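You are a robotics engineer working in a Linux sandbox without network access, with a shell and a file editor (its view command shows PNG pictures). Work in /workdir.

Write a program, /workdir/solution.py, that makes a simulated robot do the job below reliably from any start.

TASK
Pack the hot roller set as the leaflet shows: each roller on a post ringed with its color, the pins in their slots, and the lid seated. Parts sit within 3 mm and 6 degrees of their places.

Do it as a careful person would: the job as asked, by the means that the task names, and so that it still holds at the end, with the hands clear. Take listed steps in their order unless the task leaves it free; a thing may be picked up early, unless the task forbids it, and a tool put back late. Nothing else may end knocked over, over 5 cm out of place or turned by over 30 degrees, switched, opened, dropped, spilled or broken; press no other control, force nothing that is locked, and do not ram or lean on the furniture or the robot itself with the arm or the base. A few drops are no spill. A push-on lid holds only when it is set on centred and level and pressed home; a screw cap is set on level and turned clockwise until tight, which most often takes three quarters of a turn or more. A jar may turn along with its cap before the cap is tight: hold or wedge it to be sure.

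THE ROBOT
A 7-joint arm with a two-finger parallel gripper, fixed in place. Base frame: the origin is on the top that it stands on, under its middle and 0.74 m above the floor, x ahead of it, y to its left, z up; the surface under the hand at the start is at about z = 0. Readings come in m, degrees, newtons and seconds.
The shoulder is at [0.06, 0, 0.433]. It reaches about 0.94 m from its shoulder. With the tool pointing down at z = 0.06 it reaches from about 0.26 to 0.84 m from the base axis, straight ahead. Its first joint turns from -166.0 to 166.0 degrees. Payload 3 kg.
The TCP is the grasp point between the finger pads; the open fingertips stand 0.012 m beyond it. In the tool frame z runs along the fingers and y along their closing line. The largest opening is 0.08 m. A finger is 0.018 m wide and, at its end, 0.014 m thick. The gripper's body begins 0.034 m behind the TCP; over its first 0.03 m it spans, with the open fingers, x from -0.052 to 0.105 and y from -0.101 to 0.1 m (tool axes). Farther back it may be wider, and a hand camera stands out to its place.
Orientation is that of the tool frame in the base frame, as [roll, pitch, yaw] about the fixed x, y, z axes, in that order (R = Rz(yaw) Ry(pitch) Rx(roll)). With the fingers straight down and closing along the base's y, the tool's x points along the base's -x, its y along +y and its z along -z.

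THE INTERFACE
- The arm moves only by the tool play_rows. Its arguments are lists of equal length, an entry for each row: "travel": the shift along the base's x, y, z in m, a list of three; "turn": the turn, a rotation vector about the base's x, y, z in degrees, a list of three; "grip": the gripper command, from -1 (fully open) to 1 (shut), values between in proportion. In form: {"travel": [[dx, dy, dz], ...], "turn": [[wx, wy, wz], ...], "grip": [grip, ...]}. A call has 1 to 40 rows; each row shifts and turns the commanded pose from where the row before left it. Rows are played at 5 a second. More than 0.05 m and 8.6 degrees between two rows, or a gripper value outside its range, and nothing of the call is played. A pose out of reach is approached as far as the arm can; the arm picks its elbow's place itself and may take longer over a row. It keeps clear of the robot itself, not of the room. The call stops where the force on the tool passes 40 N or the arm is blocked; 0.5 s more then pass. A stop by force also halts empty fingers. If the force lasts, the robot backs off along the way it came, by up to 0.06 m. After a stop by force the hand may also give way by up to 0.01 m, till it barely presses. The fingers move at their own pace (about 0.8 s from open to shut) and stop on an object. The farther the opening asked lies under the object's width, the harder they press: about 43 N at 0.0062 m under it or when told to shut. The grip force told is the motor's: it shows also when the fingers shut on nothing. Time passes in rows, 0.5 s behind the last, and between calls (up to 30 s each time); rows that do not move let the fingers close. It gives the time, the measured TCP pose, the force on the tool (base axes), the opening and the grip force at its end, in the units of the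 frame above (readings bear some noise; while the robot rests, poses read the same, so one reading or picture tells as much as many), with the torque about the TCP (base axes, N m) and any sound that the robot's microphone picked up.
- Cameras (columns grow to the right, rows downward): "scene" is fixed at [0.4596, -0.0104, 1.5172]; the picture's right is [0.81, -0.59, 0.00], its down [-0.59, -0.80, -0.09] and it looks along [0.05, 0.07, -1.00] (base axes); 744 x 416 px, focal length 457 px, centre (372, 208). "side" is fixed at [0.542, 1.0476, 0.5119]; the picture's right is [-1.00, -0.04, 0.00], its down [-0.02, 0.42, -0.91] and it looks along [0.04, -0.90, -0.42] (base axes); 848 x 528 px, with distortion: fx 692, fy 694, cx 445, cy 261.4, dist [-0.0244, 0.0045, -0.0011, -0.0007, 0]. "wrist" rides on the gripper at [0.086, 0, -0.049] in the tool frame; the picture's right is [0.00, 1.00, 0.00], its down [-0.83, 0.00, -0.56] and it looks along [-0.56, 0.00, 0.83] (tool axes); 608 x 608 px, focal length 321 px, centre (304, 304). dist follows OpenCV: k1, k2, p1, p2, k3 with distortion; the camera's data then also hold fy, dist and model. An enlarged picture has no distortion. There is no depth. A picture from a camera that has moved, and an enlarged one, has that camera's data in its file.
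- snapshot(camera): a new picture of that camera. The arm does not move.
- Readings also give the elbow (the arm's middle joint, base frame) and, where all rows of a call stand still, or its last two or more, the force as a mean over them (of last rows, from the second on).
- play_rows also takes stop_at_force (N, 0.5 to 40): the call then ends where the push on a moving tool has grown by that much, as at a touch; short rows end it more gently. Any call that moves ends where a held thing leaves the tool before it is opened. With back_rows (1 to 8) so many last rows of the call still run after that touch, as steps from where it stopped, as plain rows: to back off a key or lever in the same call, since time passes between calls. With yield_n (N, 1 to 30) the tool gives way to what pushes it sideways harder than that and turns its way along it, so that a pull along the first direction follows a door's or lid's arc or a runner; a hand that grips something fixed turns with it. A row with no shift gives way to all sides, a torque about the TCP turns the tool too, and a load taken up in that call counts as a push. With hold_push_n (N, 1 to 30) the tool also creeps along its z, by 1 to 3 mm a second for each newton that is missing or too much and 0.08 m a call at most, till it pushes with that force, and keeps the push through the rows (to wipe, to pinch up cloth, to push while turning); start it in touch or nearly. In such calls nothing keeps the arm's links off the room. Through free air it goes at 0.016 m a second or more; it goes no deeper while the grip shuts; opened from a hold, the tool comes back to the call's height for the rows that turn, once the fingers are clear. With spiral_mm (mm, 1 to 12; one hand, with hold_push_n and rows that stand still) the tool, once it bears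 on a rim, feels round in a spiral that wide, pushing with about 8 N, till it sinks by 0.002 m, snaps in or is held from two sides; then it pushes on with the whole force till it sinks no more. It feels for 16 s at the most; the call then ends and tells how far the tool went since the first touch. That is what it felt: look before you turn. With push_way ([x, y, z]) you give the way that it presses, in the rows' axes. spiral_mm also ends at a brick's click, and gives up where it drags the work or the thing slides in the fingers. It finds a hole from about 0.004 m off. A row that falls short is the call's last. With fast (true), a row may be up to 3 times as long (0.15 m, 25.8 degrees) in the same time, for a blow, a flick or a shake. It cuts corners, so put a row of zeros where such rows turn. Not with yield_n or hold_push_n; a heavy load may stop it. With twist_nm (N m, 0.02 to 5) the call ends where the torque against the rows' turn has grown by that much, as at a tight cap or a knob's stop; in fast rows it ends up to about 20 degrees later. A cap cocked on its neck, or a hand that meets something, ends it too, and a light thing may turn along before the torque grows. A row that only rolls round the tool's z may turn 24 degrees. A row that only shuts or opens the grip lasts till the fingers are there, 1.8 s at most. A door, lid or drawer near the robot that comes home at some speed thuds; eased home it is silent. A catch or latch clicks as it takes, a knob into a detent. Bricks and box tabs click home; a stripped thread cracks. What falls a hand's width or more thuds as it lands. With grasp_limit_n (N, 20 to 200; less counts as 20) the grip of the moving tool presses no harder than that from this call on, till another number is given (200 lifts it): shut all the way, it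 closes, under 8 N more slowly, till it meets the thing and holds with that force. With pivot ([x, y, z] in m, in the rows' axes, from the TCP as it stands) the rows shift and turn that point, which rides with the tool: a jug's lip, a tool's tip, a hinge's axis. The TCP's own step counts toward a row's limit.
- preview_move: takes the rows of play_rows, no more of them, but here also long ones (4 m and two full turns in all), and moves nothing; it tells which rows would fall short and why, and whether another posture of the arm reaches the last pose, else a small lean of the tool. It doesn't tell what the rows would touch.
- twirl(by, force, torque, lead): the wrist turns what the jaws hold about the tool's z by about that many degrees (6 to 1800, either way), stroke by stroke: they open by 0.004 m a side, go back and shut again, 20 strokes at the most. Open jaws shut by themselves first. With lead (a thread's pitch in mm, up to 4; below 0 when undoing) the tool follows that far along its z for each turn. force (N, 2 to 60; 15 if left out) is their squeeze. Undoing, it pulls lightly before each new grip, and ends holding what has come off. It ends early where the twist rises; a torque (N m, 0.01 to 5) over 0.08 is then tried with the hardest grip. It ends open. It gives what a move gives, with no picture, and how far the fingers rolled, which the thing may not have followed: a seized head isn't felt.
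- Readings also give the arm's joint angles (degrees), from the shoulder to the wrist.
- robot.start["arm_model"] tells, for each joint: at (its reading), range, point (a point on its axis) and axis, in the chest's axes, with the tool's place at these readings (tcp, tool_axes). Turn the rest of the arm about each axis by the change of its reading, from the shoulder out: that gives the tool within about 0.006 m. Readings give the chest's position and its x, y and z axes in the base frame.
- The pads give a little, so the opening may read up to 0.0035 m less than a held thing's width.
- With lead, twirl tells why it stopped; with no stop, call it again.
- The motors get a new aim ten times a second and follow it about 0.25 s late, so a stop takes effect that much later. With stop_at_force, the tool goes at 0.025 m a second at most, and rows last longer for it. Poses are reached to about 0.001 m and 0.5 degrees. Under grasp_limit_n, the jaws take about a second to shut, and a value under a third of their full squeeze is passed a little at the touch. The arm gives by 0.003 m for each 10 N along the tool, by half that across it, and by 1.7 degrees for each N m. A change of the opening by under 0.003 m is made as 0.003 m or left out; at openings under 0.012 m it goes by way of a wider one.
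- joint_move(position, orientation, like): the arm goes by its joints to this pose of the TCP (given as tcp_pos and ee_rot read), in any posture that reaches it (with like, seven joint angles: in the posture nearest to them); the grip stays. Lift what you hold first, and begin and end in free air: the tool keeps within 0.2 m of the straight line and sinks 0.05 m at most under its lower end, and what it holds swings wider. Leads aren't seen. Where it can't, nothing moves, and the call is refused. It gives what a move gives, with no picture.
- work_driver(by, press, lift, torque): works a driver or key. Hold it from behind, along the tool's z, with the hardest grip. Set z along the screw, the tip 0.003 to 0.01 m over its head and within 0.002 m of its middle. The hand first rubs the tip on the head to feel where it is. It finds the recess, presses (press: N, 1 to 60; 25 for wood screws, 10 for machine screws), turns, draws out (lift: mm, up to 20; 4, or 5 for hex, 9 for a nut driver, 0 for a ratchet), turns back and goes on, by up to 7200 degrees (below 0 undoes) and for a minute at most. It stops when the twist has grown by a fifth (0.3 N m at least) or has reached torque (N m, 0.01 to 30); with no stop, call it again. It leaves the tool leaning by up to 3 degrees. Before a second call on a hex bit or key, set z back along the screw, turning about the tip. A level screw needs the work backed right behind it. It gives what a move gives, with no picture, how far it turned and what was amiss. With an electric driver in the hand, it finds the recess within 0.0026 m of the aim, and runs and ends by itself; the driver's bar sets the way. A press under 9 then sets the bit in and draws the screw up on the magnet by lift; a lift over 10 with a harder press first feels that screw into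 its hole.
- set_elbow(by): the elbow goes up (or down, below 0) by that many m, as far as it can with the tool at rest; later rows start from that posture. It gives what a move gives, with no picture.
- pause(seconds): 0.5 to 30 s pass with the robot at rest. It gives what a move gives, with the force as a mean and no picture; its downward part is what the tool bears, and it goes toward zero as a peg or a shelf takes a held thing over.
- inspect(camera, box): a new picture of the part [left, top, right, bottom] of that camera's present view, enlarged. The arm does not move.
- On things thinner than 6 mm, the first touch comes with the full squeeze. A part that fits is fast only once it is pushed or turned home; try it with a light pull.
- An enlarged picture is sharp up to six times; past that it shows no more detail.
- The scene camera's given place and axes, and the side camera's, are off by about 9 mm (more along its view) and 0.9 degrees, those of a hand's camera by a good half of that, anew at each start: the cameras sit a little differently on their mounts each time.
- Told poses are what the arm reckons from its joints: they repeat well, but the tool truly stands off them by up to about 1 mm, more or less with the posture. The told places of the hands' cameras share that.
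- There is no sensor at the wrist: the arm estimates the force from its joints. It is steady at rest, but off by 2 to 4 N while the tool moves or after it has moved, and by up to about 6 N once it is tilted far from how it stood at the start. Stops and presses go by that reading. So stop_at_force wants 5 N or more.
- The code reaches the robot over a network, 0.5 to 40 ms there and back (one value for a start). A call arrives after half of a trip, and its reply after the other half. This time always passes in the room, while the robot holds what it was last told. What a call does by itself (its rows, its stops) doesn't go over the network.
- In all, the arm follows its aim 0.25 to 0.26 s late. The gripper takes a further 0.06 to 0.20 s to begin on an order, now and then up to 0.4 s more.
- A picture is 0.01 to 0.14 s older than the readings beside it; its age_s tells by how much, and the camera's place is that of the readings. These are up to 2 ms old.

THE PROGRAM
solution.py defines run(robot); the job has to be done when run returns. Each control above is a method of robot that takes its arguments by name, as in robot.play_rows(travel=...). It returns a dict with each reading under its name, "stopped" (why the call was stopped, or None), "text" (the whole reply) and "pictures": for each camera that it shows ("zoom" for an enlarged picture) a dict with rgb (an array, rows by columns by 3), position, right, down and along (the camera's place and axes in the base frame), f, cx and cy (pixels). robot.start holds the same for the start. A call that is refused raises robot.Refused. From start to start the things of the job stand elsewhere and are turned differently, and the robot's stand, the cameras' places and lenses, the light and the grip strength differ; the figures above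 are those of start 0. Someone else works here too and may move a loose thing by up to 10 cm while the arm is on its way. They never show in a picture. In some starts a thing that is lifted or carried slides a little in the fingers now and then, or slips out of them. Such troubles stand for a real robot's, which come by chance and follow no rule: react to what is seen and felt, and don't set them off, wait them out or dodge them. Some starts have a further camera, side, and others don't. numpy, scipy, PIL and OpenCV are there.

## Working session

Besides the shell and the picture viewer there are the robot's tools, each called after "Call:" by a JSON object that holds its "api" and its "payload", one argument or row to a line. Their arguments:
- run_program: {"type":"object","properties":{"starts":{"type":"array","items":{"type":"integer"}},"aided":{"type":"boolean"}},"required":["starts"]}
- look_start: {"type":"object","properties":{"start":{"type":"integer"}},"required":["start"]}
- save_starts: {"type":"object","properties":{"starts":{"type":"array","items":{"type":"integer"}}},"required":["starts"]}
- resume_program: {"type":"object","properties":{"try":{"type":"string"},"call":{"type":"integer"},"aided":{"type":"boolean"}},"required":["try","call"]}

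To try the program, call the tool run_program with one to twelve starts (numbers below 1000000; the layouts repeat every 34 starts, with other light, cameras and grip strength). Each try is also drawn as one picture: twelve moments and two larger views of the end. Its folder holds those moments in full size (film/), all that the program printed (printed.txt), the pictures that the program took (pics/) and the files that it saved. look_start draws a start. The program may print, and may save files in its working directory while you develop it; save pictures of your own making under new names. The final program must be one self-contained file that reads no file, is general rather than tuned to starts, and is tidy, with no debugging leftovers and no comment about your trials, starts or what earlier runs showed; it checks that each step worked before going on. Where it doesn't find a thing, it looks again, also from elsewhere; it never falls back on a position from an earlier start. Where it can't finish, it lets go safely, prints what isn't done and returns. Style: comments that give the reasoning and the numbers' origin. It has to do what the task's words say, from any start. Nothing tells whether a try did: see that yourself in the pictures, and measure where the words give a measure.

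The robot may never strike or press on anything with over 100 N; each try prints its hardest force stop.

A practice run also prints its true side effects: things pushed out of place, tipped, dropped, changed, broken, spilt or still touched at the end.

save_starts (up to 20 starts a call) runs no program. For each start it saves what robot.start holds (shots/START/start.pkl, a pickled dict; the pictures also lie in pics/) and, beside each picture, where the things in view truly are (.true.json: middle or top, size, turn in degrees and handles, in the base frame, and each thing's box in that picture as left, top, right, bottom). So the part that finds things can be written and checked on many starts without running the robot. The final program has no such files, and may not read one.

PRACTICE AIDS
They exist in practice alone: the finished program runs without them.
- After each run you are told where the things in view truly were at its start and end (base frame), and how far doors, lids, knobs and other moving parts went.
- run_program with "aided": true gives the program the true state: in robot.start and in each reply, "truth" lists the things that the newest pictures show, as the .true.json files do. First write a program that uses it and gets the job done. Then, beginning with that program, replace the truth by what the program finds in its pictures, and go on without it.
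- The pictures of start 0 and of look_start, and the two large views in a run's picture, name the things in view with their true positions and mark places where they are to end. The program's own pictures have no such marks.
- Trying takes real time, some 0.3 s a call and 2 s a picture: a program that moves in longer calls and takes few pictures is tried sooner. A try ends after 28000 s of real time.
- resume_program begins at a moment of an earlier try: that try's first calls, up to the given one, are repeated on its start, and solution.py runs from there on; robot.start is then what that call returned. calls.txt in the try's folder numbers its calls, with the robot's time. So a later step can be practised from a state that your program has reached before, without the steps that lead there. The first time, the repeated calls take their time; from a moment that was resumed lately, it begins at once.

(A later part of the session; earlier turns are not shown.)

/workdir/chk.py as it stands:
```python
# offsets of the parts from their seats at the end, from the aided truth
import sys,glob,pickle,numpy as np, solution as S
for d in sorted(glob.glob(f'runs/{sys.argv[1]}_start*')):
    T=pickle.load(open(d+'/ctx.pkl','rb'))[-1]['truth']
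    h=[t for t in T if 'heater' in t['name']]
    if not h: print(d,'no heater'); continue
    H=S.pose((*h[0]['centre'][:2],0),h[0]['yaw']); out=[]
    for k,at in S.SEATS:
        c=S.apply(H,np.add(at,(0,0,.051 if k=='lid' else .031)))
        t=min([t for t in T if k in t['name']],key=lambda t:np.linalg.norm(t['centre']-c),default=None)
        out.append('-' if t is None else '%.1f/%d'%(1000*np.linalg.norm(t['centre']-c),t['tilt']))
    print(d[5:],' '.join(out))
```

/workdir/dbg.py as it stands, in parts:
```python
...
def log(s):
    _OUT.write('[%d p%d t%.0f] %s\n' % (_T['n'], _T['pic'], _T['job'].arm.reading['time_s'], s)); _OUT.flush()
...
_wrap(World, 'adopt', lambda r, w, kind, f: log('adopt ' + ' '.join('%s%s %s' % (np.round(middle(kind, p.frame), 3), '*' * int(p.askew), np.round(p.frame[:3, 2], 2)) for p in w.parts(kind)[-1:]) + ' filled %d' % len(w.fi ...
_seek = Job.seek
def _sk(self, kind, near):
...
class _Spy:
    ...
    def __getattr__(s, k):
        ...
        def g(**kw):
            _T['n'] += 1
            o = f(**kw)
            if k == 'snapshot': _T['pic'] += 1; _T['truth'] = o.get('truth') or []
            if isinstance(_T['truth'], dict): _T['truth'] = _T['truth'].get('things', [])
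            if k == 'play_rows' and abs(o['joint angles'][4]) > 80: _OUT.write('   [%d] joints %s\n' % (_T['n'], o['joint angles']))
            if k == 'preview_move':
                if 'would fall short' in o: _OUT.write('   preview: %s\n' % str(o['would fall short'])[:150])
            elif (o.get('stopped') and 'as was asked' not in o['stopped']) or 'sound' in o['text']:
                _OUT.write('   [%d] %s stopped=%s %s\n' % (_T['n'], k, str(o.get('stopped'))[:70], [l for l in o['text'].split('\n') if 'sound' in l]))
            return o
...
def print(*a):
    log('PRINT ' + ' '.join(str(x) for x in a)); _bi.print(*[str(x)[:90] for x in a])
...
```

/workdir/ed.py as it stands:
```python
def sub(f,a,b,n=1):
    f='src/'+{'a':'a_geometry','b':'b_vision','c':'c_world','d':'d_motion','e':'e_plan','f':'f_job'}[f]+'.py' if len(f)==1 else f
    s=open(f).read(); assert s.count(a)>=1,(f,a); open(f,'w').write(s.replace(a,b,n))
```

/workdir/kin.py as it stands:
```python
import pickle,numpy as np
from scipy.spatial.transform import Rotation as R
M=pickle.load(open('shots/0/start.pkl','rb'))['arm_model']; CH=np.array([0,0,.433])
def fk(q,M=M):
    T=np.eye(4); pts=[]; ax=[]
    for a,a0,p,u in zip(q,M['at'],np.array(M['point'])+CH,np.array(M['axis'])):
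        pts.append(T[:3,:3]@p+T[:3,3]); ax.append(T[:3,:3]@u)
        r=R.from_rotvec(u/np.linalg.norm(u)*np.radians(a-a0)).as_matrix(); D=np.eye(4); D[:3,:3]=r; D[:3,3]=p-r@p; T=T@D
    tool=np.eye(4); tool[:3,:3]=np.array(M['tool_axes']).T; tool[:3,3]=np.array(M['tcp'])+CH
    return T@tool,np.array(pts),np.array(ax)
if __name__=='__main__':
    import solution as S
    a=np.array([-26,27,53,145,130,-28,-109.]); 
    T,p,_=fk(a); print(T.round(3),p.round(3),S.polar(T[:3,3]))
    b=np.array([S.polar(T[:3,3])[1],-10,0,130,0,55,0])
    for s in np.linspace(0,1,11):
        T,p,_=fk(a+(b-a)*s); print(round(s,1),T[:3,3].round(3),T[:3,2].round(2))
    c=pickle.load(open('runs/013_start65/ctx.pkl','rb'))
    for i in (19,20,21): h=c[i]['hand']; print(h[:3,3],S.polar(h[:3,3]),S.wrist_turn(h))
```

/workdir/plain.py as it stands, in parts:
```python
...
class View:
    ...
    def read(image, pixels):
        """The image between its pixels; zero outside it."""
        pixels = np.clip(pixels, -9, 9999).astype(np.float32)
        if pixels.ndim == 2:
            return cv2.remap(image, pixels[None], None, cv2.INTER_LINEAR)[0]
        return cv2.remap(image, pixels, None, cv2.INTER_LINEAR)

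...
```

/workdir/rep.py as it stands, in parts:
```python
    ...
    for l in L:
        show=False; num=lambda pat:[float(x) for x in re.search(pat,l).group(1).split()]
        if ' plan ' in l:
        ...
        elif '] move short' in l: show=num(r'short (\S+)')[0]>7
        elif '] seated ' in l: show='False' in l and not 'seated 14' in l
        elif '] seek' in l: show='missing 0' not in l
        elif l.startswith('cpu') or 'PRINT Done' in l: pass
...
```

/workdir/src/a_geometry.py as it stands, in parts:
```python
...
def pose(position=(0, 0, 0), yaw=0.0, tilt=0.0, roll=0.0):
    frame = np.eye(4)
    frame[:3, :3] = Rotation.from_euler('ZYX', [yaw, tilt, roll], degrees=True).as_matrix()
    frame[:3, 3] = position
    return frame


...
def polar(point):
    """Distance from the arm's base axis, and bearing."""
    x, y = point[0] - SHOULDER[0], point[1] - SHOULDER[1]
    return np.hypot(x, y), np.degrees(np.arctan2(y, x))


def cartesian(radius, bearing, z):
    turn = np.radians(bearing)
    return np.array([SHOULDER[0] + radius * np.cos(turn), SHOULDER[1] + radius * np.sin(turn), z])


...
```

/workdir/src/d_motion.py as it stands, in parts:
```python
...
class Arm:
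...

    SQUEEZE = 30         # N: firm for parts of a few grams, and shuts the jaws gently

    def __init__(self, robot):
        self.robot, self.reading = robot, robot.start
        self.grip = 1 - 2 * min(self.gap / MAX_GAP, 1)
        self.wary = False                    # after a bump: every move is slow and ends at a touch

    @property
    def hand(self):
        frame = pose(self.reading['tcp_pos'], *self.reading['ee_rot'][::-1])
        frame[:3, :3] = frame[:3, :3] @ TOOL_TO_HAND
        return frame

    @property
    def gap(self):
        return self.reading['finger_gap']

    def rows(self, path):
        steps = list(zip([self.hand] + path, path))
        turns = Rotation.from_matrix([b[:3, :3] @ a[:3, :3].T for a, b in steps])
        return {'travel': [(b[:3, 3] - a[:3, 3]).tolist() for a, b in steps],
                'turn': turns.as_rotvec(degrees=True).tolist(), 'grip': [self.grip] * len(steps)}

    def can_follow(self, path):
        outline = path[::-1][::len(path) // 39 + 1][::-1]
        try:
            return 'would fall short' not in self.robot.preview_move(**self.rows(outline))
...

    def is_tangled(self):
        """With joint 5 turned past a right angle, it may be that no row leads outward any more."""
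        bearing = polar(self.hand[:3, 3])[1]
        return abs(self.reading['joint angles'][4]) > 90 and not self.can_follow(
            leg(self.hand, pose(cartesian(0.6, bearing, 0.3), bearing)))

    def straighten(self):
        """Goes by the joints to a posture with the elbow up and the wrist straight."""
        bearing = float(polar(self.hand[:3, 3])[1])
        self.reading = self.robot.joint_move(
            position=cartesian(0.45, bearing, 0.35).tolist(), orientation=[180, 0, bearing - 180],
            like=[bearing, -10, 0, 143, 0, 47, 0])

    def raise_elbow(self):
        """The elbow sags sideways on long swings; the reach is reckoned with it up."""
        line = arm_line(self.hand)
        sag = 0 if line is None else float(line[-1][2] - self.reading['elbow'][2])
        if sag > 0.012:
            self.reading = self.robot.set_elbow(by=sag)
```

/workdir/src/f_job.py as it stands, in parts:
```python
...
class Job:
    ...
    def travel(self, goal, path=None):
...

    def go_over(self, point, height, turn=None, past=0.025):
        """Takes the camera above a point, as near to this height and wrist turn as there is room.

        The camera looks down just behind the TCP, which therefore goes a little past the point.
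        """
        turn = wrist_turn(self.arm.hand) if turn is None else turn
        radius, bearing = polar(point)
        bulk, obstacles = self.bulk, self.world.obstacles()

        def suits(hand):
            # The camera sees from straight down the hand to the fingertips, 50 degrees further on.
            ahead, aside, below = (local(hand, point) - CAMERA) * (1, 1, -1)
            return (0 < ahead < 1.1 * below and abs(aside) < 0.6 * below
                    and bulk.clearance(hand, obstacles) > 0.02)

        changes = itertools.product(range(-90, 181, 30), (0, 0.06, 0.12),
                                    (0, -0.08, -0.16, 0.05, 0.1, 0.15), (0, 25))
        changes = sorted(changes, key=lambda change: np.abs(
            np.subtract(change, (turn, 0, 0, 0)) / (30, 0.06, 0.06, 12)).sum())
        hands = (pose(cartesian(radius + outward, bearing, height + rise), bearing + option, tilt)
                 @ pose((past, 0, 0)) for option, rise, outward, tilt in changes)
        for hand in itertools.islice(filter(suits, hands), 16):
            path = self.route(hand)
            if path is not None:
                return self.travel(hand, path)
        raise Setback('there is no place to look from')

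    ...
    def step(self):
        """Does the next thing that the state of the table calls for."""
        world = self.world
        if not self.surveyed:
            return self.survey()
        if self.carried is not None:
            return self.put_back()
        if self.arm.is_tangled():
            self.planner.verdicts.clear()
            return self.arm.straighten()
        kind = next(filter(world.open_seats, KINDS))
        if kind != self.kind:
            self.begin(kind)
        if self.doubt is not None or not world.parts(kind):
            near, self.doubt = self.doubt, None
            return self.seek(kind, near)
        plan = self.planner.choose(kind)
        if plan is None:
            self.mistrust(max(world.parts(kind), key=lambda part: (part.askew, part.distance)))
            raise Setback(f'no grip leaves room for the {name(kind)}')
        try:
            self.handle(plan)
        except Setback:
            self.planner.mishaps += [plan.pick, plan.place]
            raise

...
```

```bash
cd /workdir && grep -nE "plan|joints|PRINT|seek|adopt|locate|slip|left the" runs/022_start132/log.txt | sed -n 8,75p | cut -c1-150; grep -c set_elbow runs/022_start*/calls.txt; grep set_elbow runs/022_start132/calls.txt
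```

```text
28:[108 p21 t146] plan jumbo m15.6 z0.050 [0. 0.] w0.040 s0.0080 pick r0.27 [20.  0.] place r0.33 [-16.   0.] drop 0.000 seat 0
30:[114 p22 t152] plan jumbo m13.5 z0.050 [ 0. 10.] w0.040 s0.0080 pick r0.25 [33. 10.] place r0.33 [-16.  10.] drop 0.000 seat 0
32:   [121] joints [-14.8, 33.3, -14.5, 154.8, -88.6, -1.1, 46.2]
33:   [122] joints [-14.8, 33.2, -14.5, 155.2, -86.5, -0.9, 44.2]
39:[135 p25 t177] plan large m15.7 z0.050 [0. 0.] w0.033 s0.0080 pick r0.44 [20.  0.] place r0.38 [48.  0.] drop 0.000 seat 5
46:[156 p28 t209] plan large m15.2 z0.050 [0. 0.] w0.033 s0.0080 pick r0.30 [14.  0.] place r0.36 [-49.   0.] drop 0.000 seat 6
52:[176 p31 t238] plan large m15.4 z0.050 [0. 0.] w0.033 s0.0080 pick r0.27 [14.  0.] place r0.39 [-35.   0.] drop 0.000 seat 4
58:[196 p34 t268] plan small m15.5 z0.050 [0. 0.] w0.026 s0.0080 pick r0.34 [19.  0.] place r0.36 [64.  0.] drop 0.000 seat 7
65:[217 p37 t299] plan small m15.6 z0.050 [0. 0.] w0.026 s0.0080 pick r0.32 [22.  0.] place r0.36 [58.  0.] drop 0.000 seat 8
66:   [220] joints [-163.6, -69.6, 113.3, 158.0, 103.8, 62.3, -80.6]
68:   [223] joints [-163.5, -69.6, 113.3, 158.1, 103.8, 62.3, -80.6]
69:   [224] joints [-163.7, -73.6, 114.9, 157.0, 107.0, 65.6, -80.7]
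70:   [225] joints [-163.6, -83.2, 122.7, 152.9, 116.8, 69.3, -79.4]
71:   [226] joints [-163.6, -83.2, 122.7, 152.9, 116.8, 69.3, -79.4]
73:   [227] joints [-161.5, -81.3, 118.1, 155.7, 112.5, 70.6, -78.9]
74:   [228] joints [-160.0, -79.7, 112.4, 157.9, 107.0, 72.7, -78.5]
75:   [230] joints [-52.6, -73.6, 100.7, 155.0, 92.8, 70.6, -112.3]
79:[237 p40 t332] seek pin missing 0 near [0.597 0.117 0.004]
80:[243 p41 t336] plan pin m12.0 z0.062 [0. 0.] w0.006 s0.0080 pick r0.52 [26.  0.] place r0.29 [78.  0.] drop 0.014 seat 13
87:[265 p44 t362] plan pin m15.3 z0.062 [0. 0.] w0.006 s0.0080 pick r0.58 [29.  0.] place r0.30 [78.  0.] drop 0.014 seat 12
94:[287 p47 t391] plan pin m15.3 z0.062 [0. 0.] w0.006 s0.0080 pick r0.56 [32.  0.] place r0.33 [79.  0.] drop 0.014 seat 11
101:[308 p50 t416] plan pin m15.3 z0.062 [0. 0.] w0.006 s0.0080 pick r0.55 [30.  0.] place r0.35 [80.  0.] drop 0.014 seat 10
108:[329 p53 t441] plan pin m15.3 z0.062 [0. 0.] w0.006 s0.0080 pick r0.54 [28.  0.] place r0.38 [80.  0.] drop 0.014 seat 9
129:[356 p58 t471] plan lid m14.9 z0.098 [0. 0.] w0.016 s0.0080 pick r0.74 [54.  0.] place r0.33 [99.  0.] drop 0.000 seat 14
132:   [368] play_rows stopped=stopped in row 4: the held thing left the tool; the commanded pose is  []
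133:[370 p59 t490] PRINT Setback: the lid slipped out of the fingers.
134:[370 p59 t490] seek lid missing 1 near [0.742 0.27  0.234]
135:[375 p60 t491] plan lid m12.9 z0.099 [ 0. 10.] w0.016 s0.0080 pick r0.75 [56. 10.] place r0.33 [98. 10.] drop 0.000 seat 14
145:[398 p64 t520] PRINT Done: all rollers and pins are packed and the lid is seated.
runs/022_start102/calls.txt:7
runs/022_start105/calls.txt:7
runs/022_start109/calls.txt:4
runs/022_start116/calls.txt:7
runs/022_start118/calls.txt:6
runs/022_start121/calls.txt:4
runs/022_start124/calls.txt:9
runs/022_start125/calls.txt:6
runs/022_start126/calls.txt:6
runs/022_start130/calls.txt:4
runs/022_start132/calls.txt:9
runs/022_start133/calls.txt:7
4 6.4 s set_elbow
17 15.4 s set_elbow
21 18.4 s set_elbow
25 21.4 s set_elbow
221 308.8 s set_elbow
231 325.4 s set_elbow
240 335.9 s set_elbow
247 341.6 s set_elbow
269 368.8 s set_elbow
```

View /workdir/runs/022_start132/film.png

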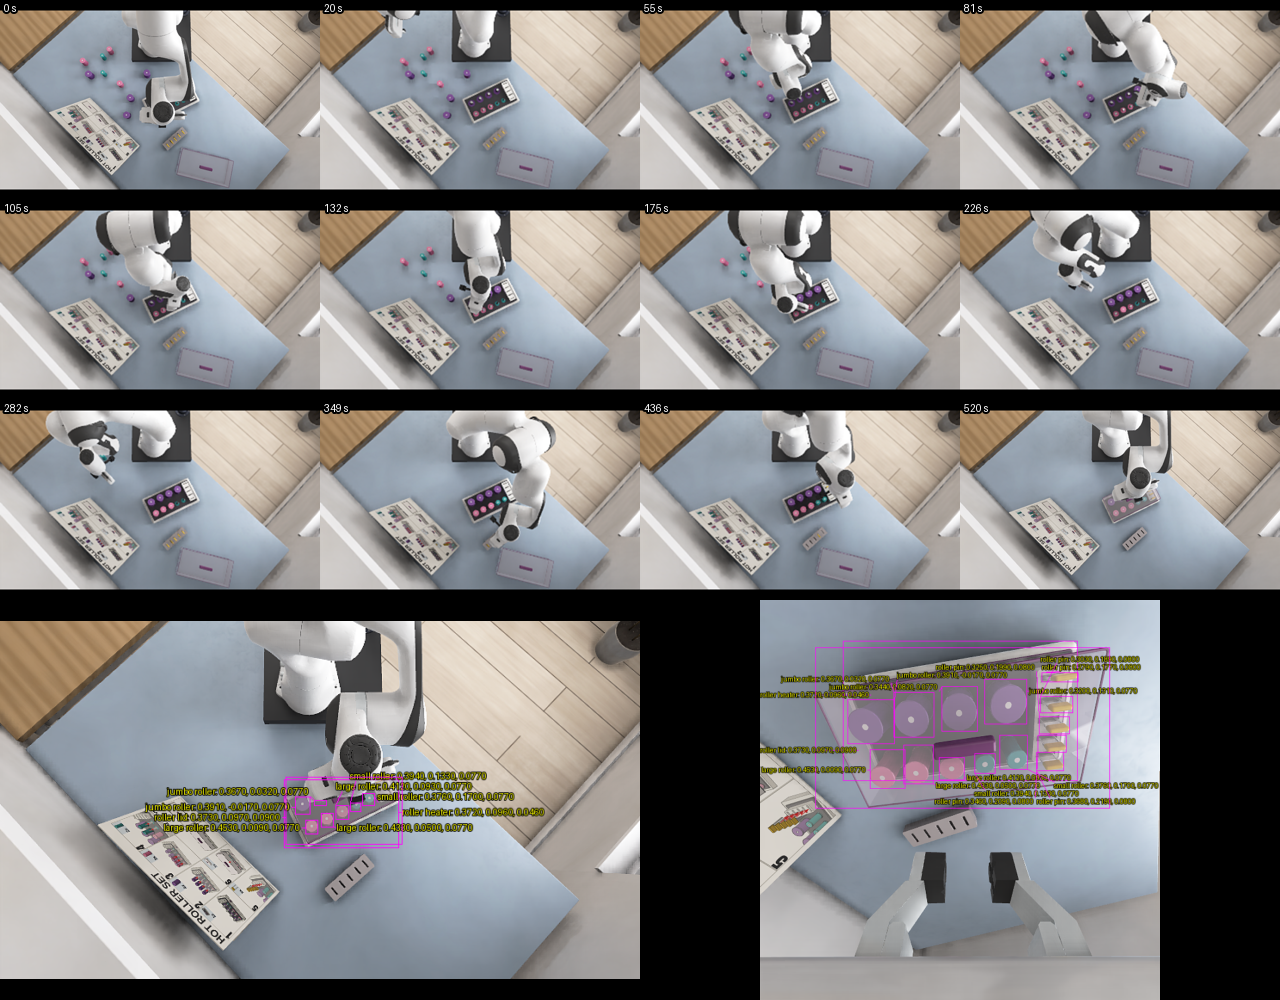

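```bash
cd /workdir && python3 - <<'E'
from ed import sub
s=open('src/d_motion.py').read()
a=s.index('    def is_tangled(self):'); b=s.index('    def raise_elbow')
s=s[:a]+'''    @property
    def twisted(self):
        """Rows let the joints drift: joint 3 swings the elbow out, joint 5 turns the wrist over."""
        return (np.abs(self.reading['joint angles'])[[2, 4]] > (60, 90)).any()

    def untwist(self, bearing):
        """Goes by the joints to where the elbow is up and the wrist straight, as the model has it."""
        self.reading = self.robot.joint_move(
            position=cartesian(0.45, bearing, 0.38).tolist(), orientation=[180, 0, bearing - 180],
            like=[bearing, -12, 0, 140, 0, 52, 0])

'''+s[b:]
open('src/d_motion.py','w').write(s)
sub('f','''        if self.arm.is_tangled():
            self.planner.verdicts.clear()
            return self.arm.straighten()
''','''        if self.arm.twisted:
            self.straighten()
''')
sub('f','''    def go_over(self''','''    def straighten(self):
        """A move by the joints swings wide, so it is begun above the leaflet's top if rows lead there."""
        bearing = float(polar(self.arm.hand[:3, 3])[1])
        self.planner.verdicts.clear()
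        with contextlib.suppress(Setback):
            self.travel(pose(cartesian(0.45, bearing, 0.38), bearing))
        with contextlib.suppress(self.robot.Refused):
            self.arm.untwist(bearing)

    def go_over(self''')
sub('dbg.py',"if k == 'play_rows' and abs(o['joint angles'][4]) > 80:","if k == 'joint_move' or k == 'play_rows' and (abs(o['joint angles'][4]) > 120 or abs(o['joint angles'][2]) > 70):")
sub('dbg.py',"_seek = Job.seek","_st = Job.straighten\ndef _stn(self):\n    log('straighten %s' % self.arm.reading['joint angles']); _st(self)\nJob.straighten = _stn\n_seek = Job.seek")
sub('rep.py',"show='False' in l and not 'seated 14' in l","show=False")
sub('rep.py',"show='missing 0' not in l","show='missing 0' not in l and 'None' not in l")
sub('rep.py',"or num(r'tilt (\\S+)')[0]>3","or num(r'tilt (\\S+)')[0]>9")
sub('rep.py',"num(r'short (\\S+)')[0]>7","num(r'short (\\S+)')[0]>11")
E
python3 -c "
from kin import *
print(fk([0,-12,0,140,0,52,0])[0].round(3))"
sh build.sh dbg
```

```text
[[-1.     0.     0.     0.516]
 [ 0.     1.    -0.    -0.   ]
 [-0.    -0.    -1.     0.381]
 [ 0.     0.     0.     1.   ]]
```

Call:
{"api": "run_program", "payload": {
  "starts": [130,103,104,108,115,117,122,128,113,114,119,123],
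  "aided": true
}}

```text
start 130: the program ran to its end; ended at 503 s after 370 calls; force stops 0; side effects: none; picture: runs/023_start130/film.png
truly, at the start (base frame, m): roller heater middle [0.271, 0.303, 0.046], turned -94.0 degrees; jumbo roller middle [0.471, 0.075, 0.031], turned -174.0 degrees; jumbo roller middle [0.275, -0.078, 0.031], turned -158.0 degrees; jumbo roller middle [0.309, -0.216, 0.031], turned 92.0 degrees; jumbo roller middle [0.414, 0.162, 0.031], turned -82.0 degrees; large roller middle [0.183, 0.082, 0.031], turned 62.0 degrees; large roller middle [0.427, -0.099, 0.031], turned -26.0 degrees; large roller middle [0.439, 0.324, 0.031], turned 107.0 degrees; small roller middle [0.272, 0.024, 0.031], turned -35.0 degrees; small roller middle [0.334, -0.048, 0.031], turned -26.0 degrees; roller pin middle [0.192, 0.543, 0.035], turned -97.0 degrees; roller pin middle [0.222, 0.539, 0.035], turned -97.0 degrees; roller pin middle [0.252, 0.535, 0.035], turned -97.0 degrees; roller pin middle [0.278, 0.532, 0.035], turned -97.0 degrees; roller pin middle [0.308, 0.529, 0.035], turned -97.0 degrees; roller lid middle [0.366, 0.699, 0.051], turned -173.0 degrees
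truly, at the end (base frame, m): roller heater middle [0.271, 0.303, 0.046], turned -94.0 degrees; jumbo roller middle [0.31, 0.41, 0.077], turned -118.0 degrees; jumbo roller middle [0.303, 0.301, 0.077], turned -87.0 degrees; jumbo roller middle [0.307, 0.355, 0.077], turned 177.0 degrees; jumbo roller middle [0.299, 0.246, 0.077], turned -57.0 degrees; large roller middle [0.244, 0.419, 0.077], turned 164.0 degrees; large roller middle [0.238, 0.326, 0.077], turned 75.0 degrees; large roller middle [0.241, 0.372, 0.077], turned 162.0 degrees; small roller middle [0.234, 0.281, 0.077], turned 5.0 degrees; small roller middle [0.232, 0.24, 0.077], turned 13.0 degrees; roller pin middle [0.264, 0.191, 0.08], turned -94.0 degrees; roller pin middle [0.312, 0.187, 0.08], turned 86.0 degrees; roller pin middle [0.288, 0.189, 0.08], turned -94.0 degrees; roller pin middle [0.216, 0.194, 0.08], turned -94.0 degrees; roller pin middle [0.24, 0.192, 0.08], turned -94.0 degrees; roller lid middle [0.271, 0.303, 0.09], turned -94.0 degrees
Done: all rollers and pins are packed and the lid is seated.

start 103: the program ran to its end; ended at 494 s after 365 calls; force stops 0; side effects: none; picture: runs/023_start103/film.png
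truly, at the start (base frame, m): roller heater middle [0.173, 0.376, 0.046], turned -16.0 degrees; jumbo roller middle [0.216, -0.134, 0.031], turned 1.0 degrees; jumbo roller middle [0.407, 0.306, 0.031], turned -171.0 degrees; jumbo roller middle [0.288, 0.002, 0.031], turned 146.0 degrees; jumbo roller middle [0.433, -0.062, 0.031], turned 144.0 degrees; large roller middle [0.19, 0.107, 0.031], turned 39.0 degrees; large roller middle [0.35, 0.09, 0.031], turned -168.0 degrees; large roller middle [0.434, 0.388, 0.031], turned 4.0 degrees; small roller middle [0.302, 0.143, 0.031], turned -113.0 degrees; small roller middle [0.376, 0.16, 0.031], turned -26.0 degrees; roller pin middle [0.279, 0.545, 0.035], turned -75.0 degrees; roller pin middle [0.308, 0.553, 0.035], turned -75.0 degrees; roller pin middle [0.337, 0.561, 0.035], turned -75.0 degrees; roller pin middle [0.363, 0.568, 0.035], turned -75.0 degrees; roller pin middle [0.392, 0.576, 0.035], turned -75.0 degrees; roller lid middle [0.333, 0.721, 0.051], turned -171.0 degrees
truly, at the end (base frame, m): roller heater middle [0.173, 0.375, 0.046], turned -16.0 degrees; jumbo roller middle [0.129, 0.421, 0.077], turned 136.0 degrees; jumbo roller middle [0.183, 0.406, 0.077], turned -112.0 degrees; jumbo roller middle [0.234, 0.39, 0.077], turned -155.0 degrees; jumbo roller middle [0.076, 0.436, 0.077], turned -112.0 degrees; large roller middle [0.054, 0.373, 0.077], turned -142.0 degrees; large roller middle [0.145, 0.347, 0.077], turned 176.0 degrees; large roller middle [0.099, 0.36, 0.077], turned -42.0 degrees; small roller middle [0.226, 0.324, 0.077], turned -25.0 degrees; small roller middle [0.186, 0.335, 0.077], turned 63.0 degrees; roller pin middle [0.268, 0.297, 0.08], turned -16.0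 degrees; roller pin middle [0.275, 0.32, 0.08], turned -16.0 degrees; roller pin middle [0.281, 0.343, 0.08], turned -16.0 degrees; roller pin middle [0.288, 0.366, 0.08], turned -16.0 degrees; roller pin middle [0.294, 0.389, 0.08], turned -16.0 degrees; roller lid middle [0.174, 0.375, 0.09], turned -16.0 degrees
Done: all rollers and pins are packed and the lid is seated.

start 104: the program ran to its end; ended at 483 s after 364 calls; force stops 0; side effects: none; picture: runs/023_start104/film.png
truly, at the start (base frame, m): roller heater middle [0.272, 0.189, 0.046], turned -94.0 degrees; jumbo roller middle [0.167, -0.252, 0.031], turned -147.0 degrees; jumbo roller middle [0.33, -0.335, 0.031], turned 145.0 degrees; jumbo roller middle [0.354, -0.047, 0.031], turned -169.0 degrees; jumbo roller middle [0.449, 0.071, 0.031], turned -179.0 degrees; large roller middle [0.371, -0.139, 0.031], turned 111.0 degrees; large roller middle [0.446, -0.022, 0.031], turned -68.0 degrees; large roller middle [0.127, 0.247, 0.031], turned -125.0 degrees; small roller middle [0.435, -0.169, 0.031], turned 90.0 degrees; small roller middle [0.485, -0.232, 0.031], turned 112.0 degrees; roller pin middle [0.289, 0.426, 0.035], turned -97.0 degrees; roller pin middle [0.319, 0.422, 0.035], turned -97.0 degrees; roller pin middle [0.349, 0.419, 0.035], turned -97.0 degrees; roller pin middle [0.375, 0.416, 0.035], turned -97.0 degrees; roller pin middle [0.405, 0.412, 0.035], turned -97.0 degrees; roller lid middle [0.401, 0.639, 0.051], turned 125.0 degrees
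truly, at the end (base frame, m): roller heater middle [0.272, 0.189, 0.046], turned -94.0 degrees; jumbo roller middle [0.304, 0.186, 0.077], turned -47.0 degrees; jumbo roller middle [0.308, 0.241, 0.077], turned -114.0 degrees; jumbo roller middle [0.311, 0.297, 0.077], turned -113.0 degrees; jumbo roller middle [0.3, 0.131, 0.077], turned -153.0 degrees; large roller middle [0.245, 0.305, 0.077], turned -133.0 degrees; large roller middle [0.239, 0.211, 0.077], turned 18.0 degrees; large roller middle [0.242, 0.258, 0.077], turned -115.0 degrees; small roller middle [0.232, 0.126, 0.077], turned 145.0 degrees; small roller middle [0.235, 0.167, 0.077], turned -162.0 degrees; roller pin middle [0.241, 0.077, 0.08], turned -94.0 degrees; roller pin middle [0.215, 0.08, 0.08], turned -94.0 degrees; roller pin middle [0.289, 0.074, 0.08], turned -94.0 degrees; roller pin middle [0.265, 0.076, 0.08], turned -94.0 degrees; roller pin middle [0.313, 0.073, 0.08], turned -94.0 degrees; roller lid middle [0.272, 0.188, 0.09], turned 86.0 degrees
Done: all rollers and pins are packed and the lid is seated.

start 108: the program ran to its end; ended at 520 s after 372 calls; force stops 0; side effects: none; picture: runs/023_start108/film.png
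truly, at the start (base frame, m): roller heater middle [0.138, 0.317, 0.046], turned 177.0 degrees; jumbo roller middle [0.317, 0.015, 0.031], turned 82.0 degrees; jumbo roller middle [0.372, 0.1, 0.031], turned -146.0 degrees; jumbo roller middle [0.495, 0.054, 0.031], turned 14.0 degrees; jumbo roller middle [0.189, 0.165, 0.031], turned -27.0 degrees; large roller middle [0.568, -0.004, 0.031], turned -118.0 degrees; large roller middle [0.482, -0.18, 0.031], turned -93.0 degrees; large roller middle [0.257, -0.093, 0.031], turned 47.0 degrees; small roller middle [0.442, 0.225, 0.031], turned -124.0 degrees; small roller middle [0.368, 0.337, 0.031], turned 128.0 degrees; roller pin middle [0.107, 0.493, 0.035], turned -112.0 degrees; roller pin middle [0.135, 0.482, 0.035], turned -112.0 degrees; roller pin middle [0.162, 0.471, 0.035], turned -112.0 degrees; roller pin middle [0.187, 0.461, 0.035], turned -112.0 degrees; roller pin middle [0.215, 0.45, 0.035], turned -112.0 degrees; roller lid middle [0.401, 0.747, 0.051], turned -92.0 degrees
truly, at the end (base frame, m): roller heater middle [0.138, 0.317, 0.046], turned 177.0 degrees; jumbo roller middle [0.247, 0.278, 0.077], turned 139.0 degrees; jumbo roller middle [0.191, 0.282, 0.077], turned -151.0 degrees; jumbo roller middle [0.137, 0.284, 0.077], turned 133.0 degrees; jumbo roller middle [0.082, 0.287, 0.077], turned 120.0 degrees; large roller middle [0.16, 0.35, 0.077], turned -107.0 degrees; large roller middle [0.207, 0.348, 0.077], turned -66.0 degrees; large roller middle [0.254, 0.345, 0.077], turned 163.0 degrees; small roller middle [0.116, 0.353, 0.077], turned -21.0 degrees; small roller middle [0.076, 0.355, 0.077], turned -129.0 degrees; roller pin middle [0.023, 0.274, 0.08], turned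 -3.0 degrees; roller pin middle [0.028, 0.369, 0.08], turned -3.0 degrees; roller pin middle [0.027, 0.348, 0.08], turned 177.0 degrees; roller pin middle [0.026, 0.324, 0.08], turned 177.0 degrees; roller pin middle [0.024, 0.299, 0.08], turned 177.0 degrees; roller lid middle [0.139, 0.317, 0.09], turned -3.0 degrees
Done: all rollers and pins are packed and the lid is seated.

start 115: the program ran to its end; ended at 541 s after 373 calls; force stops 0; side effects: none; picture: runs/023_start115/film.png
truly, at the start (base frame, m): roller heater middle [0.156, 0.446, 0.046], turned -5.0 degrees; jumbo roller middle [0.403, 0.16, 0.031], turned 74.0 degrees; jumbo roller middle [0.398, -0.074, 0.031], turned 29.0 degrees; jumbo roller middle [0.381, 0.347, 0.031], turned 86.0 degrees; jumbo roller middle [0.297, -0.108, 0.031], turned -34.0 degrees; large roller middle [0.465, 0.147, 0.031], turned 160.0 degrees; large roller middle [0.419, 0.265, 0.031], turned 130.0 degrees; large roller middle [0.139, 0.25, 0.031], turned -159.0 degrees; small roller middle [0.226, 0.154, 0.031], turned 177.0 degrees; small roller middle [0.31, 0.277, 0.031], turned 13.0 degrees; roller pin middle [0.084, 0.593, 0.035], turned -89.0 degrees; roller pin middle [0.114, 0.593, 0.035], turned -89.0 degrees; roller pin middle [0.144, 0.594, 0.035], turned -89.0 degrees; roller pin middle [0.171, 0.595, 0.035], turned -89.0 degrees; roller pin middle [0.201, 0.595, 0.035], turned -89.0 degrees; roller lid middle [0.175, 0.781, 0.051], turned 11.0 degrees
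truly, at the end (base frame, m): roller heater middle [0.156, 0.446, 0.046], turned -5.0 degrees; jumbo roller middle [0.103, 0.483, 0.077], turned 158.0 degrees; jumbo roller middle [0.158, 0.478, 0.077], turned 145.0 degrees; jumbo roller middle [0.213, 0.473, 0.077], turned 155.0 degrees; jumbo roller middle [0.049, 0.488, 0.077], turned 81.0 degrees; large roller middle [0.085, 0.417, 0.077], turned 139.0 degrees; large roller middle [0.132, 0.413, 0.077], turned 109.0 degrees; large roller middle [0.04, 0.421, 0.077], turned -120.0 degrees; small roller middle [0.217, 0.406, 0.077], turned -84.0 degrees; small roller middle [0.176, 0.409, 0.077], turned 83.0 degrees; roller pin middle [0.269, 0.436, 0.08], turned -5.0 degrees; roller pin middle [0.27, 0.458, 0.08], turned 175.0 degrees; roller pin middle [0.266, 0.41, 0.08], turned -5.0 degrees; roller pin middle [0.273, 0.485, 0.08], turned 175.0 degrees; roller pin middle [0.264, 0.389, 0.08], turned -5.0 degrees; roller lid middle [0.155, 0.447, 0.09], turned 175.0 degrees
Done: all rollers and pins are packed and the lid is seated.

start 117: the program ran to its end; ended at 490 s after 370 calls; force stops 0; side effects: none; picture: runs/023_start117/film.png
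truly, at the start (base frame, m): roller heater middle [0.344, 0.378, 0.046], turned -85.0 degrees; jumbo roller middle [0.322, -0.138, 0.031], turned 23.0 degrees; jumbo roller middle [0.095, 0.252, 0.031], turned -66.0 degrees; jumbo roller middle [0.486, 0.049, 0.031], turned 56.0 degrees; jumbo roller middle [0.252, -0.004, 0.031], turned 102.0 degrees; large roller middle [0.408, 0.006, 0.031], turned 139.0 degrees; large roller middle [0.398, 0.136, 0.031], turned -133.0 degrees; large roller middle [0.203, 0.187, 0.031], turned -114.0 degrees; small roller middle [0.248, 0.099, 0.031], turned 165.0 degrees; small roller middle [0.327, 0.031, 0.031], turned -115.0 degrees; roller pin middle [0.276, 0.633, 0.035], turned -77.0 degrees; roller pin middle [0.305, 0.64, 0.035], turned -77.0 degrees; roller pin middle [0.334, 0.646, 0.035], turned -77.0 degrees; roller pin middle [0.361, 0.652, 0.035], turned -77.0 degrees; roller pin middle [0.39, 0.659, 0.035], turned -77.0 degrees; roller lid middle [0.206, 0.836, 0.051], turned 152.0 degrees
truly, at the end (base frame, m): roller heater middle [0.344, 0.378, 0.046], turned -85.0 degrees; jumbo roller middle [0.376, 0.38, 0.077], turned 103.0 degrees; jumbo roller middle [0.367, 0.49, 0.077], turned -77.0 degrees; jumbo roller middle [0.372, 0.436, 0.077], turned 106.0 degrees; jumbo roller middle [0.381, 0.325, 0.077], turned 168.0 degrees; large roller middle [0.307, 0.394, 0.077], turned -126.0 degrees; large roller middle [0.3, 0.489, 0.077], turned -53.0 degrees; large roller middle [0.303, 0.442, 0.077], turned -19.0 degrees; small roller middle [0.311, 0.351, 0.077], turned -160.0 degrees; small roller middle [0.315, 0.31, 0.077], turned -80.0 degrees; roller pin middle [0.4, 0.269, 0.08], turned -85.0 degrees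; roller pin middle [0.376, 0.267, 0.08], turned -85.0 degrees; roller pin middle [0.328, 0.263, 0.08], turned -85.0 degrees; roller pin middle [0.352, 0.265, 0.08], turned -85.0 degrees; roller pin middle [0.307, 0.262, 0.08], turned -85.0 degrees; roller lid middle [0.345, 0.379, 0.09], turned 95.0 degrees
Done: all rollers and pins are packed and the lid is seated.

start 122: the program ran to its end; ended at 484 s after 368 calls; force stops 0; side effects: none; picture: runs/023_start122/film.png
truly, at the start (base frame, m): roller heater middle [0.355, -0.089, 0.046], turned -142.0 degrees; jumbo roller middle [0.244, -0.391, 0.031], turned -83.0 degrees; jumbo roller middle [0.129, -0.201, 0.031], turned -167.0 degrees; jumbo roller middle [0.183, -0.453, 0.031], turned 4.0 degrees; jumbo roller middle [0.174, -0.286, 0.031], turned -159.0 degrees; large roller middle [0.148, -0.386, 0.031], turned 26.0 degrees; large roller middle [0.046, -0.213, 0.031], turned 71.0 degrees; large roller middle [0.287, 0.082, 0.031], turned -41.0 degrees; small roller middle [-0.015, -0.461, 0.031], turned -11.0 degrees; small roller middle [0.376, -0.264, 0.031], turned 169.0 degrees; roller pin middle [0.399, 0.165, 0.035], turned -134.0 degrees; roller pin middle [0.421, 0.144, 0.035], turned -134.0 degrees; roller pin middle [0.442, 0.123, 0.035], turned -134.0 degrees; roller pin middle [0.461, 0.104, 0.035], turned -134.0 degrees; roller pin middle [0.483, 0.083, 0.035], turned -134.0 degrees; roller lid middle [0.663, 0.209, 0.051], turned -158.0 degrees
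truly, at the end (base frame, m): roller heater middle [0.355, -0.089, 0.046], turned -142.0 degrees; jumbo roller middle [0.376, -0.115, 0.077], turned -45.0 degrees; jumbo roller middle [0.418, -0.081, 0.077], turned -114.0 degrees; jumbo roller middle [0.332, -0.149, 0.077], turned 57.0 degrees; jumbo roller middle [0.461, -0.046, 0.077], turned -105.0 degrees; large roller middle [0.349, -0.05, 0.077], turned 139.0 degrees; large roller middle [0.422, 0.009, 0.077], turned 139.0 degrees; large roller middle [0.386, -0.021, 0.077], turned -19.0 degrees; small roller middle [0.282, -0.103, 0.077], turned 57.0 degrees; small roller middle [0.315, -0.078, 0.077], turned -167.0 degrees; roller pin middle [0.237, -0.124, 0.08], turned -142.0 degrees; roller pin middle [0.252, -0.142, 0.08], turned -142.0 degrees; roller pin middle [0.268, -0.161, 0.08], turned -142.0 degrees; roller pin middle [0.282, -0.18, 0.08], turned -142.0 degrees; roller pin middle [0.298, -0.198, 0.08], turned -142.0 degrees; roller lid middle [0.357, -0.09, 0.09], turned -141.0 degrees
Done: all rollers and pins are packed and the lid is seated.

start 128: the program ran to its end; ended at 562 s after 427 calls; force stops 0; side effects: none; picture: runs/023_start128/film.png
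truly, at the start (base frame, m): roller heater middle [0.336, -0.056, 0.046], turned 41.0 degrees; jumbo roller middle [0.7, -0.218, 0.031], turned -121.0 degrees; jumbo roller middle [0.687, -0.089, 0.031], turned 65.0 degrees; jumbo roller middle [0.87, -0.192, 0.031], turned 135.0 degrees; jumbo roller middle [0.826, -0.136, 0.031], turned -130.0 degrees; large roller middle [0.523, -0.052, 0.031], turned 159.0 degrees; large roller middle [0.43, -0.164, 0.031], turned -143.0 degrees; large roller middle [0.547, -0.134, 0.031], turned 107.0 degrees; small roller middle [0.468, -0.241, 0.031], turned -122.0 degrees; small roller middle [0.61, -0.406, 0.031], turned 15.0 degrees; roller pin middle [0.229, 0.039, 0.035], turned -22.0 degrees; roller pin middle [0.24, 0.067, 0.035], turned -22.0 degrees; roller pin middle [0.252, 0.094, 0.035], turned -22.0 degrees; roller pin middle [0.262, 0.119, 0.035], turned -22.0 degrees; roller pin middle [0.273, 0.147, 0.035], turned -22.0 degrees; roller lid middle [0.252, 0.384, 0.051], turned -126.0 degrees
truly, at the end (base frame, m): roller heater middle [0.336, -0.056, 0.046], turned 41.0 degrees; jumbo roller middle [0.274, -0.068, 0.077], turned -125.0 degrees; jumbo roller middle [0.233, -0.104, 0.077], turned 46.0 degrees; jumbo roller middle [0.357, 0.005, 0.077], turned -124.0 degrees; jumbo roller middle [0.315, -0.031, 0.077], turned 151.0 degrees; large roller middle [0.345, -0.095, 0.077], turned -114.0 degrees; large roller middle [0.274, -0.157, 0.077], turned -162.0 degrees; large roller middle [0.309, -0.126, 0.077], turned 107.0 degrees; small roller middle [0.408, -0.038, 0.077], turned -95.0 degrees; small roller middle [0.378, -0.066, 0.077], turned 41.0 degrees; roller pin middle [0.42, 0.02, 0.08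], turned 41.0 degrees; roller pin middle [0.388, 0.056, 0.08], turned 41.0 degrees; roller pin middle [0.406, 0.036, 0.08], turned 41.0 degrees; roller pin middle [0.437, 0.001, 0.08], turned 41.0 degrees; roller pin middle [0.454, -0.018, 0.08], turned 41.0 degrees; roller lid middle [0.336, -0.056, 0.09], turned -139.0 degrees
Setback: the fingers did not get hold of the pin.
Done: all rollers and pins are packed and the lid is seated.

start 113: the program ran to its end; ended at 612 s after 432 calls; force stops 0; side effects: none; picture: runs/023_start113/film.png
truly, at the start (base frame, m): roller heater middle [0.178, -0.348, 0.046], turned -162.0 degrees; jumbo roller middle [0.285, -0.784, 0.031], turned 73.0 degrees; jumbo roller middle [0.392, -0.65, 0.031], turned -79.0 degrees; jumbo roller middle [0.502, -0.661, 0.031], turned -131.0 degrees; jumbo roller middle [0.176, -0.652, 0.031], turned 176.0 degrees; large roller middle [0.171, -0.514, 0.031], turned 130.0 degrees; large roller middle [0.292, -0.524, 0.031], turned -97.0 degrees; large roller middle [0.454, -0.366, 0.031], turned 127.0 degrees; small roller middle [0.451, -0.46, 0.031], turned -41.0 degrees; small roller middle [0.349, -0.529, 0.031], turned -38.0 degrees; roller pin middle [0.168, -0.13, 0.035], turned -92.0 degrees; roller pin middle [0.198, -0.131, 0.035], turned -92.0 degrees; roller pin middle [0.228, -0.131, 0.035], turned -92.0 degrees; roller pin middle [0.255, -0.132, 0.035], turned -92.0 degrees; roller pin middle [0.285, -0.133, 0.035], turned -92.0 degrees; roller lid middle [0.38, 0.111, 0.051], turned -49.0 degrees
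truly, at the end (base frame, m): roller heater middle [0.179, -0.348, 0.046], turned -162.0 degrees; jumbo roller middle [0.241, -0.361, 0.077], turned 92.0 degrees; jumbo roller middle [0.294, -0.344, 0.077], turned -62.0 degrees; jumbo roller middle [0.136, -0.394, 0.077], turned -174.0 degrees; jumbo roller middle [0.189, -0.378, 0.077], turned -151.0 degrees; large roller middle [0.232, -0.293, 0.077], turned 131.0 degrees; large roller middle [0.187, -0.308, 0.077], turned 56.0 degrees; large roller middle [0.276, -0.28, 0.077], turned -154.0 degrees; small roller middle [0.145, -0.321, 0.077], turned -25.0 degrees; small roller middle [0.106, -0.334, 0.077], turned -3.0 degrees; roller pin middle [0.07, -0.381, 0.08], turned 18.0 degrees; roller pin middle [0.087, -0.429, 0.08], turned 18.0 degrees; roller pin middle [0.078, -0.404, 0.08], turned 18.0 degrees; roller pin middle [0.064, -0.358, 0.08], turned 18.0 degrees; roller pin middle [0.057, -0.338, 0.08], turned 18.0 degrees; roller lid middle [0.179, -0.348, 0.09], turned -162.0 degrees
Setback: the fingers did not get hold of the large roller.
Setback: the fingers did not get hold of the pin.
Done: all rollers and pins are packed and the lid is seated.

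start 114: the program ran to its end; ended at 465 s after 370 calls; force stops 0; side effects: none; picture: runs/023_start114/film.png
truly, at the start (base frame, m): roller heater middle [0.397, -0.333, 0.046], turned -95.0 degrees; jumbo roller middle [0.32, -0.781, 0.031], turned 27.0 degrees; jumbo roller middle [0.389, -0.659, 0.031], turned -46.0 degrees; jumbo roller middle [0.512, -0.537, 0.031], turned 31.0 degrees; jumbo roller middle [0.134, -0.757, 0.031], turned 157.0 degrees; large roller middle [0.223, -0.349, 0.031], turned -133.0 degrees; large roller middle [0.133, -0.608, 0.031], turned -54.0 degrees; large roller middle [0.23, -0.456, 0.031], turned -179.0 degrees; small roller middle [0.157, -0.442, 0.031], turned -70.0 degrees; small roller middle [0.479, -0.672, 0.031], turned 12.0 degrees; roller pin middle [0.147, -0.206, 0.035], turned -83.0 degrees; roller pin middle [0.177, -0.202, 0.035], turned -83.0 degrees; roller pin middle [0.207, -0.198, 0.035], turned -83.0 degrees; roller pin middle [0.233, -0.195, 0.035], turned -83.0 degrees; roller pin middle [0.263, -0.191, 0.035], turned -83.0 degrees; roller lid middle [0.328, 0.085, 0.051], turned -25.0 degrees
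truly, at the end (base frame, m): roller heater middle [0.397, -0.333, 0.046], turned -95.0 degrees; jumbo roller middle [0.437, -0.227, 0.077], turned 68.0 degrees; jumbo roller middle [0.433, -0.282, 0.077], turned -51.0 degrees; jumbo roller middle [0.423, -0.391, 0.077], turned -4.0 degrees; jumbo roller middle [0.429, -0.337, 0.077], turned 168.0 degrees; large roller middle [0.372, -0.217, 0.077], turned -123.0 degrees; large roller middle [0.367, -0.264, 0.077], turned -58.0 degrees; large roller middle [0.363, -0.31, 0.077], turned 160.0 degrees; small roller middle [0.36, -0.354, 0.077], turned -75.0 degrees; small roller middle [0.356, -0.395, 0.077], turned 7.0 degrees; roller pin middle [0.409, -0.448, 0.08], turned -95.0 degrees; roller pin middle [0.363, -0.444, 0.08], turned -96.0 degrees; roller pin middle [0.338, -0.441, 0.08], turned -95.0 degrees; roller pin middle [0.436, -0.45, 0.08], turned -95.0 degrees; roller pin middle [0.385, -0.446, 0.08], turned -95.0 degrees; roller lid middle [0.396, -0.334, 0.09], turned -95.0 degrees
Done: all rollers and pins are packed and the lid is seated.

start 119: the program ran to its end; ended at 581 s after 439 calls; force stops 0; side effects: none; picture: runs/023_start119/film.png
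truly, at the start (base frame, m): roller heater middle [0.387, 0.209, 0.046], turned 146.0 degrees; jumbo roller middle [0.599, 0.027, 0.031], turned 59.0 degrees; jumbo roller middle [0.316, -0.223, 0.031], turned 163.0 degrees; jumbo roller middle [0.257, -0.286, 0.031], turned 167.0 degrees; jumbo roller middle [0.44, -0.221, 0.031], turned 64.0 degrees; large roller middle [0.348, -0.043, 0.031], turned -133.0 degrees; large roller middle [0.349, -0.144, 0.031], turned 52.0 degrees; large roller middle [0.465, -0.081, 0.031], turned -23.0 degrees; small roller middle [0.219, -0.122, 0.031], turned -114.0 degrees; small roller middle [0.539, -0.03, 0.031], turned -111.0 degrees; roller pin middle [0.564, 0.313, 0.035], turned -147.0 degrees; roller pin middle [0.581, 0.288, 0.035], turned -147.0 degrees; roller pin middle [0.597, 0.263, 0.035], turned -147.0 degrees; roller pin middle [0.612, 0.241, 0.035], turned -147.0 degrees; roller pin middle [0.628, 0.216, 0.035], turned -147.0 degrees; roller lid middle [0.853, 0.342, 0.051], turned -84.0 degrees
truly, at the end (base frame, m): roller heater middle [0.387, 0.209, 0.046], turned 146.0 degrees; jumbo roller middle [0.46, 0.122, 0.077], turned 39.0 degrees; jumbo roller middle [0.323, 0.214, 0.077], turned -80.0 degrees; jumbo roller middle [0.369, 0.183, 0.077], turned -154.0 degrees; jumbo roller middle [0.414, 0.153, 0.077], turned 135.0 degrees; large roller middle [0.501, 0.175, 0.077], turned -108.0 degrees; large roller middle [0.423, 0.227, 0.077], turned 48.0 degrees; large roller middle [0.463, 0.201, 0.077], turned -42.0 degrees; small roller middle [0.353, 0.275, 0.077], turned 1.0 degrees; small roller middle [0.386, 0.252, 0.077], turned -10.0 degrees; roller pin middle [0.293, 0.273, 0.08], turned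 -34.0 degrees; roller pin middle [0.266, 0.232, 0.08], turned -34.0 degrees; roller pin middle [0.32, 0.311, 0.08], turned 146.0 degrees; roller pin middle [0.306, 0.293, 0.08], turned 146.0 degrees; roller pin middle [0.279, 0.252, 0.08], turned 146.0 degrees; roller lid middle [0.386, 0.209, 0.09], turned 146.0 degrees
Setback: the lid does not go into its place.
Done: all rollers and pins are packed and the lid is seated.

start 123: the program ran to its end; ended at 475 s after 369 calls; force stops 0; side effects: none; picture: runs/023_start123/film.png
truly, at the start (base frame, m): roller heater middle [0.504, 0.186, 0.046], turned 143.0 degrees; jumbo roller middle [0.518, -0.069, 0.031], turned -79.0 degrees; jumbo roller middle [0.266, 0.121, 0.031], turned -117.0 degrees; jumbo roller middle [0.183, -0.224, 0.031], turned 142.0 degrees; jumbo roller middle [0.469, -0.007, 0.031], turned -170.0 degrees; large roller middle [0.323, -0.087, 0.031], turned 142.0 degrees; large roller middle [0.367, -0.162, 0.031], turned -123.0 degrees; large roller middle [0.36, -0.352, 0.031], turned -20.0 degrees; small roller middle [0.411, 0.022, 0.031], turned -20.0 degrees; small roller middle [0.418, -0.122, 0.031], turned -27.0 degrees; roller pin middle [0.583, 0.427, 0.035], turned -133.0 degrees; roller pin middle [0.604, 0.406, 0.035], turned -133.0 degrees; roller pin middle [0.626, 0.386, 0.035], turned -133.0 degrees; roller pin middle [0.646, 0.368, 0.035], turned -133.0 degrees; roller pin middle [0.668, 0.347, 0.035], turned -133.0 degrees; roller lid middle [0.825, 0.42, 0.051], turned -28.0 degrees
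truly, at the end (base frame, m): roller heater middle [0.504, 0.186, 0.046], turned 143.0 degrees; jumbo roller middle [0.485, 0.161, 0.077], turned -87.0 degrees; jumbo roller middle [0.441, 0.194, 0.077], turned -109.0 degrees; jumbo roller middle [0.573, 0.095, 0.077], turned -149.0 degrees; jumbo roller middle [0.529, 0.128, 0.077], turned -177.0 degrees; large roller middle [0.578, 0.174, 0.077], turned 135.0 degrees; large roller middle [0.616, 0.146, 0.077], turned -115.0 degrees; large roller middle [0.541, 0.202, 0.077], turned 34.0 degrees; small roller middle [0.473, 0.253, 0.077], turned 64.0 degrees; small roller middle [0.506, 0.229, 0.077], turned -34.0 degrees; roller pin middle [0.444, 0.294, 0.08], turned -37.0 degrees; roller pin middle [0.428, 0.272, 0.08], turned -37.0 degrees; roller pin middle [0.413, 0.253, 0.08], turned -37.0 degrees; roller pin middle [0.4, 0.236, 0.08], turned -37.0 degrees; roller pin middle [0.384, 0.215, 0.08], turned -37.0 degrees; roller lid middle [0.505, 0.187, 0.09], turned -37.0 degrees
Done: all rollers and pins are packed and the lid is seated.
```

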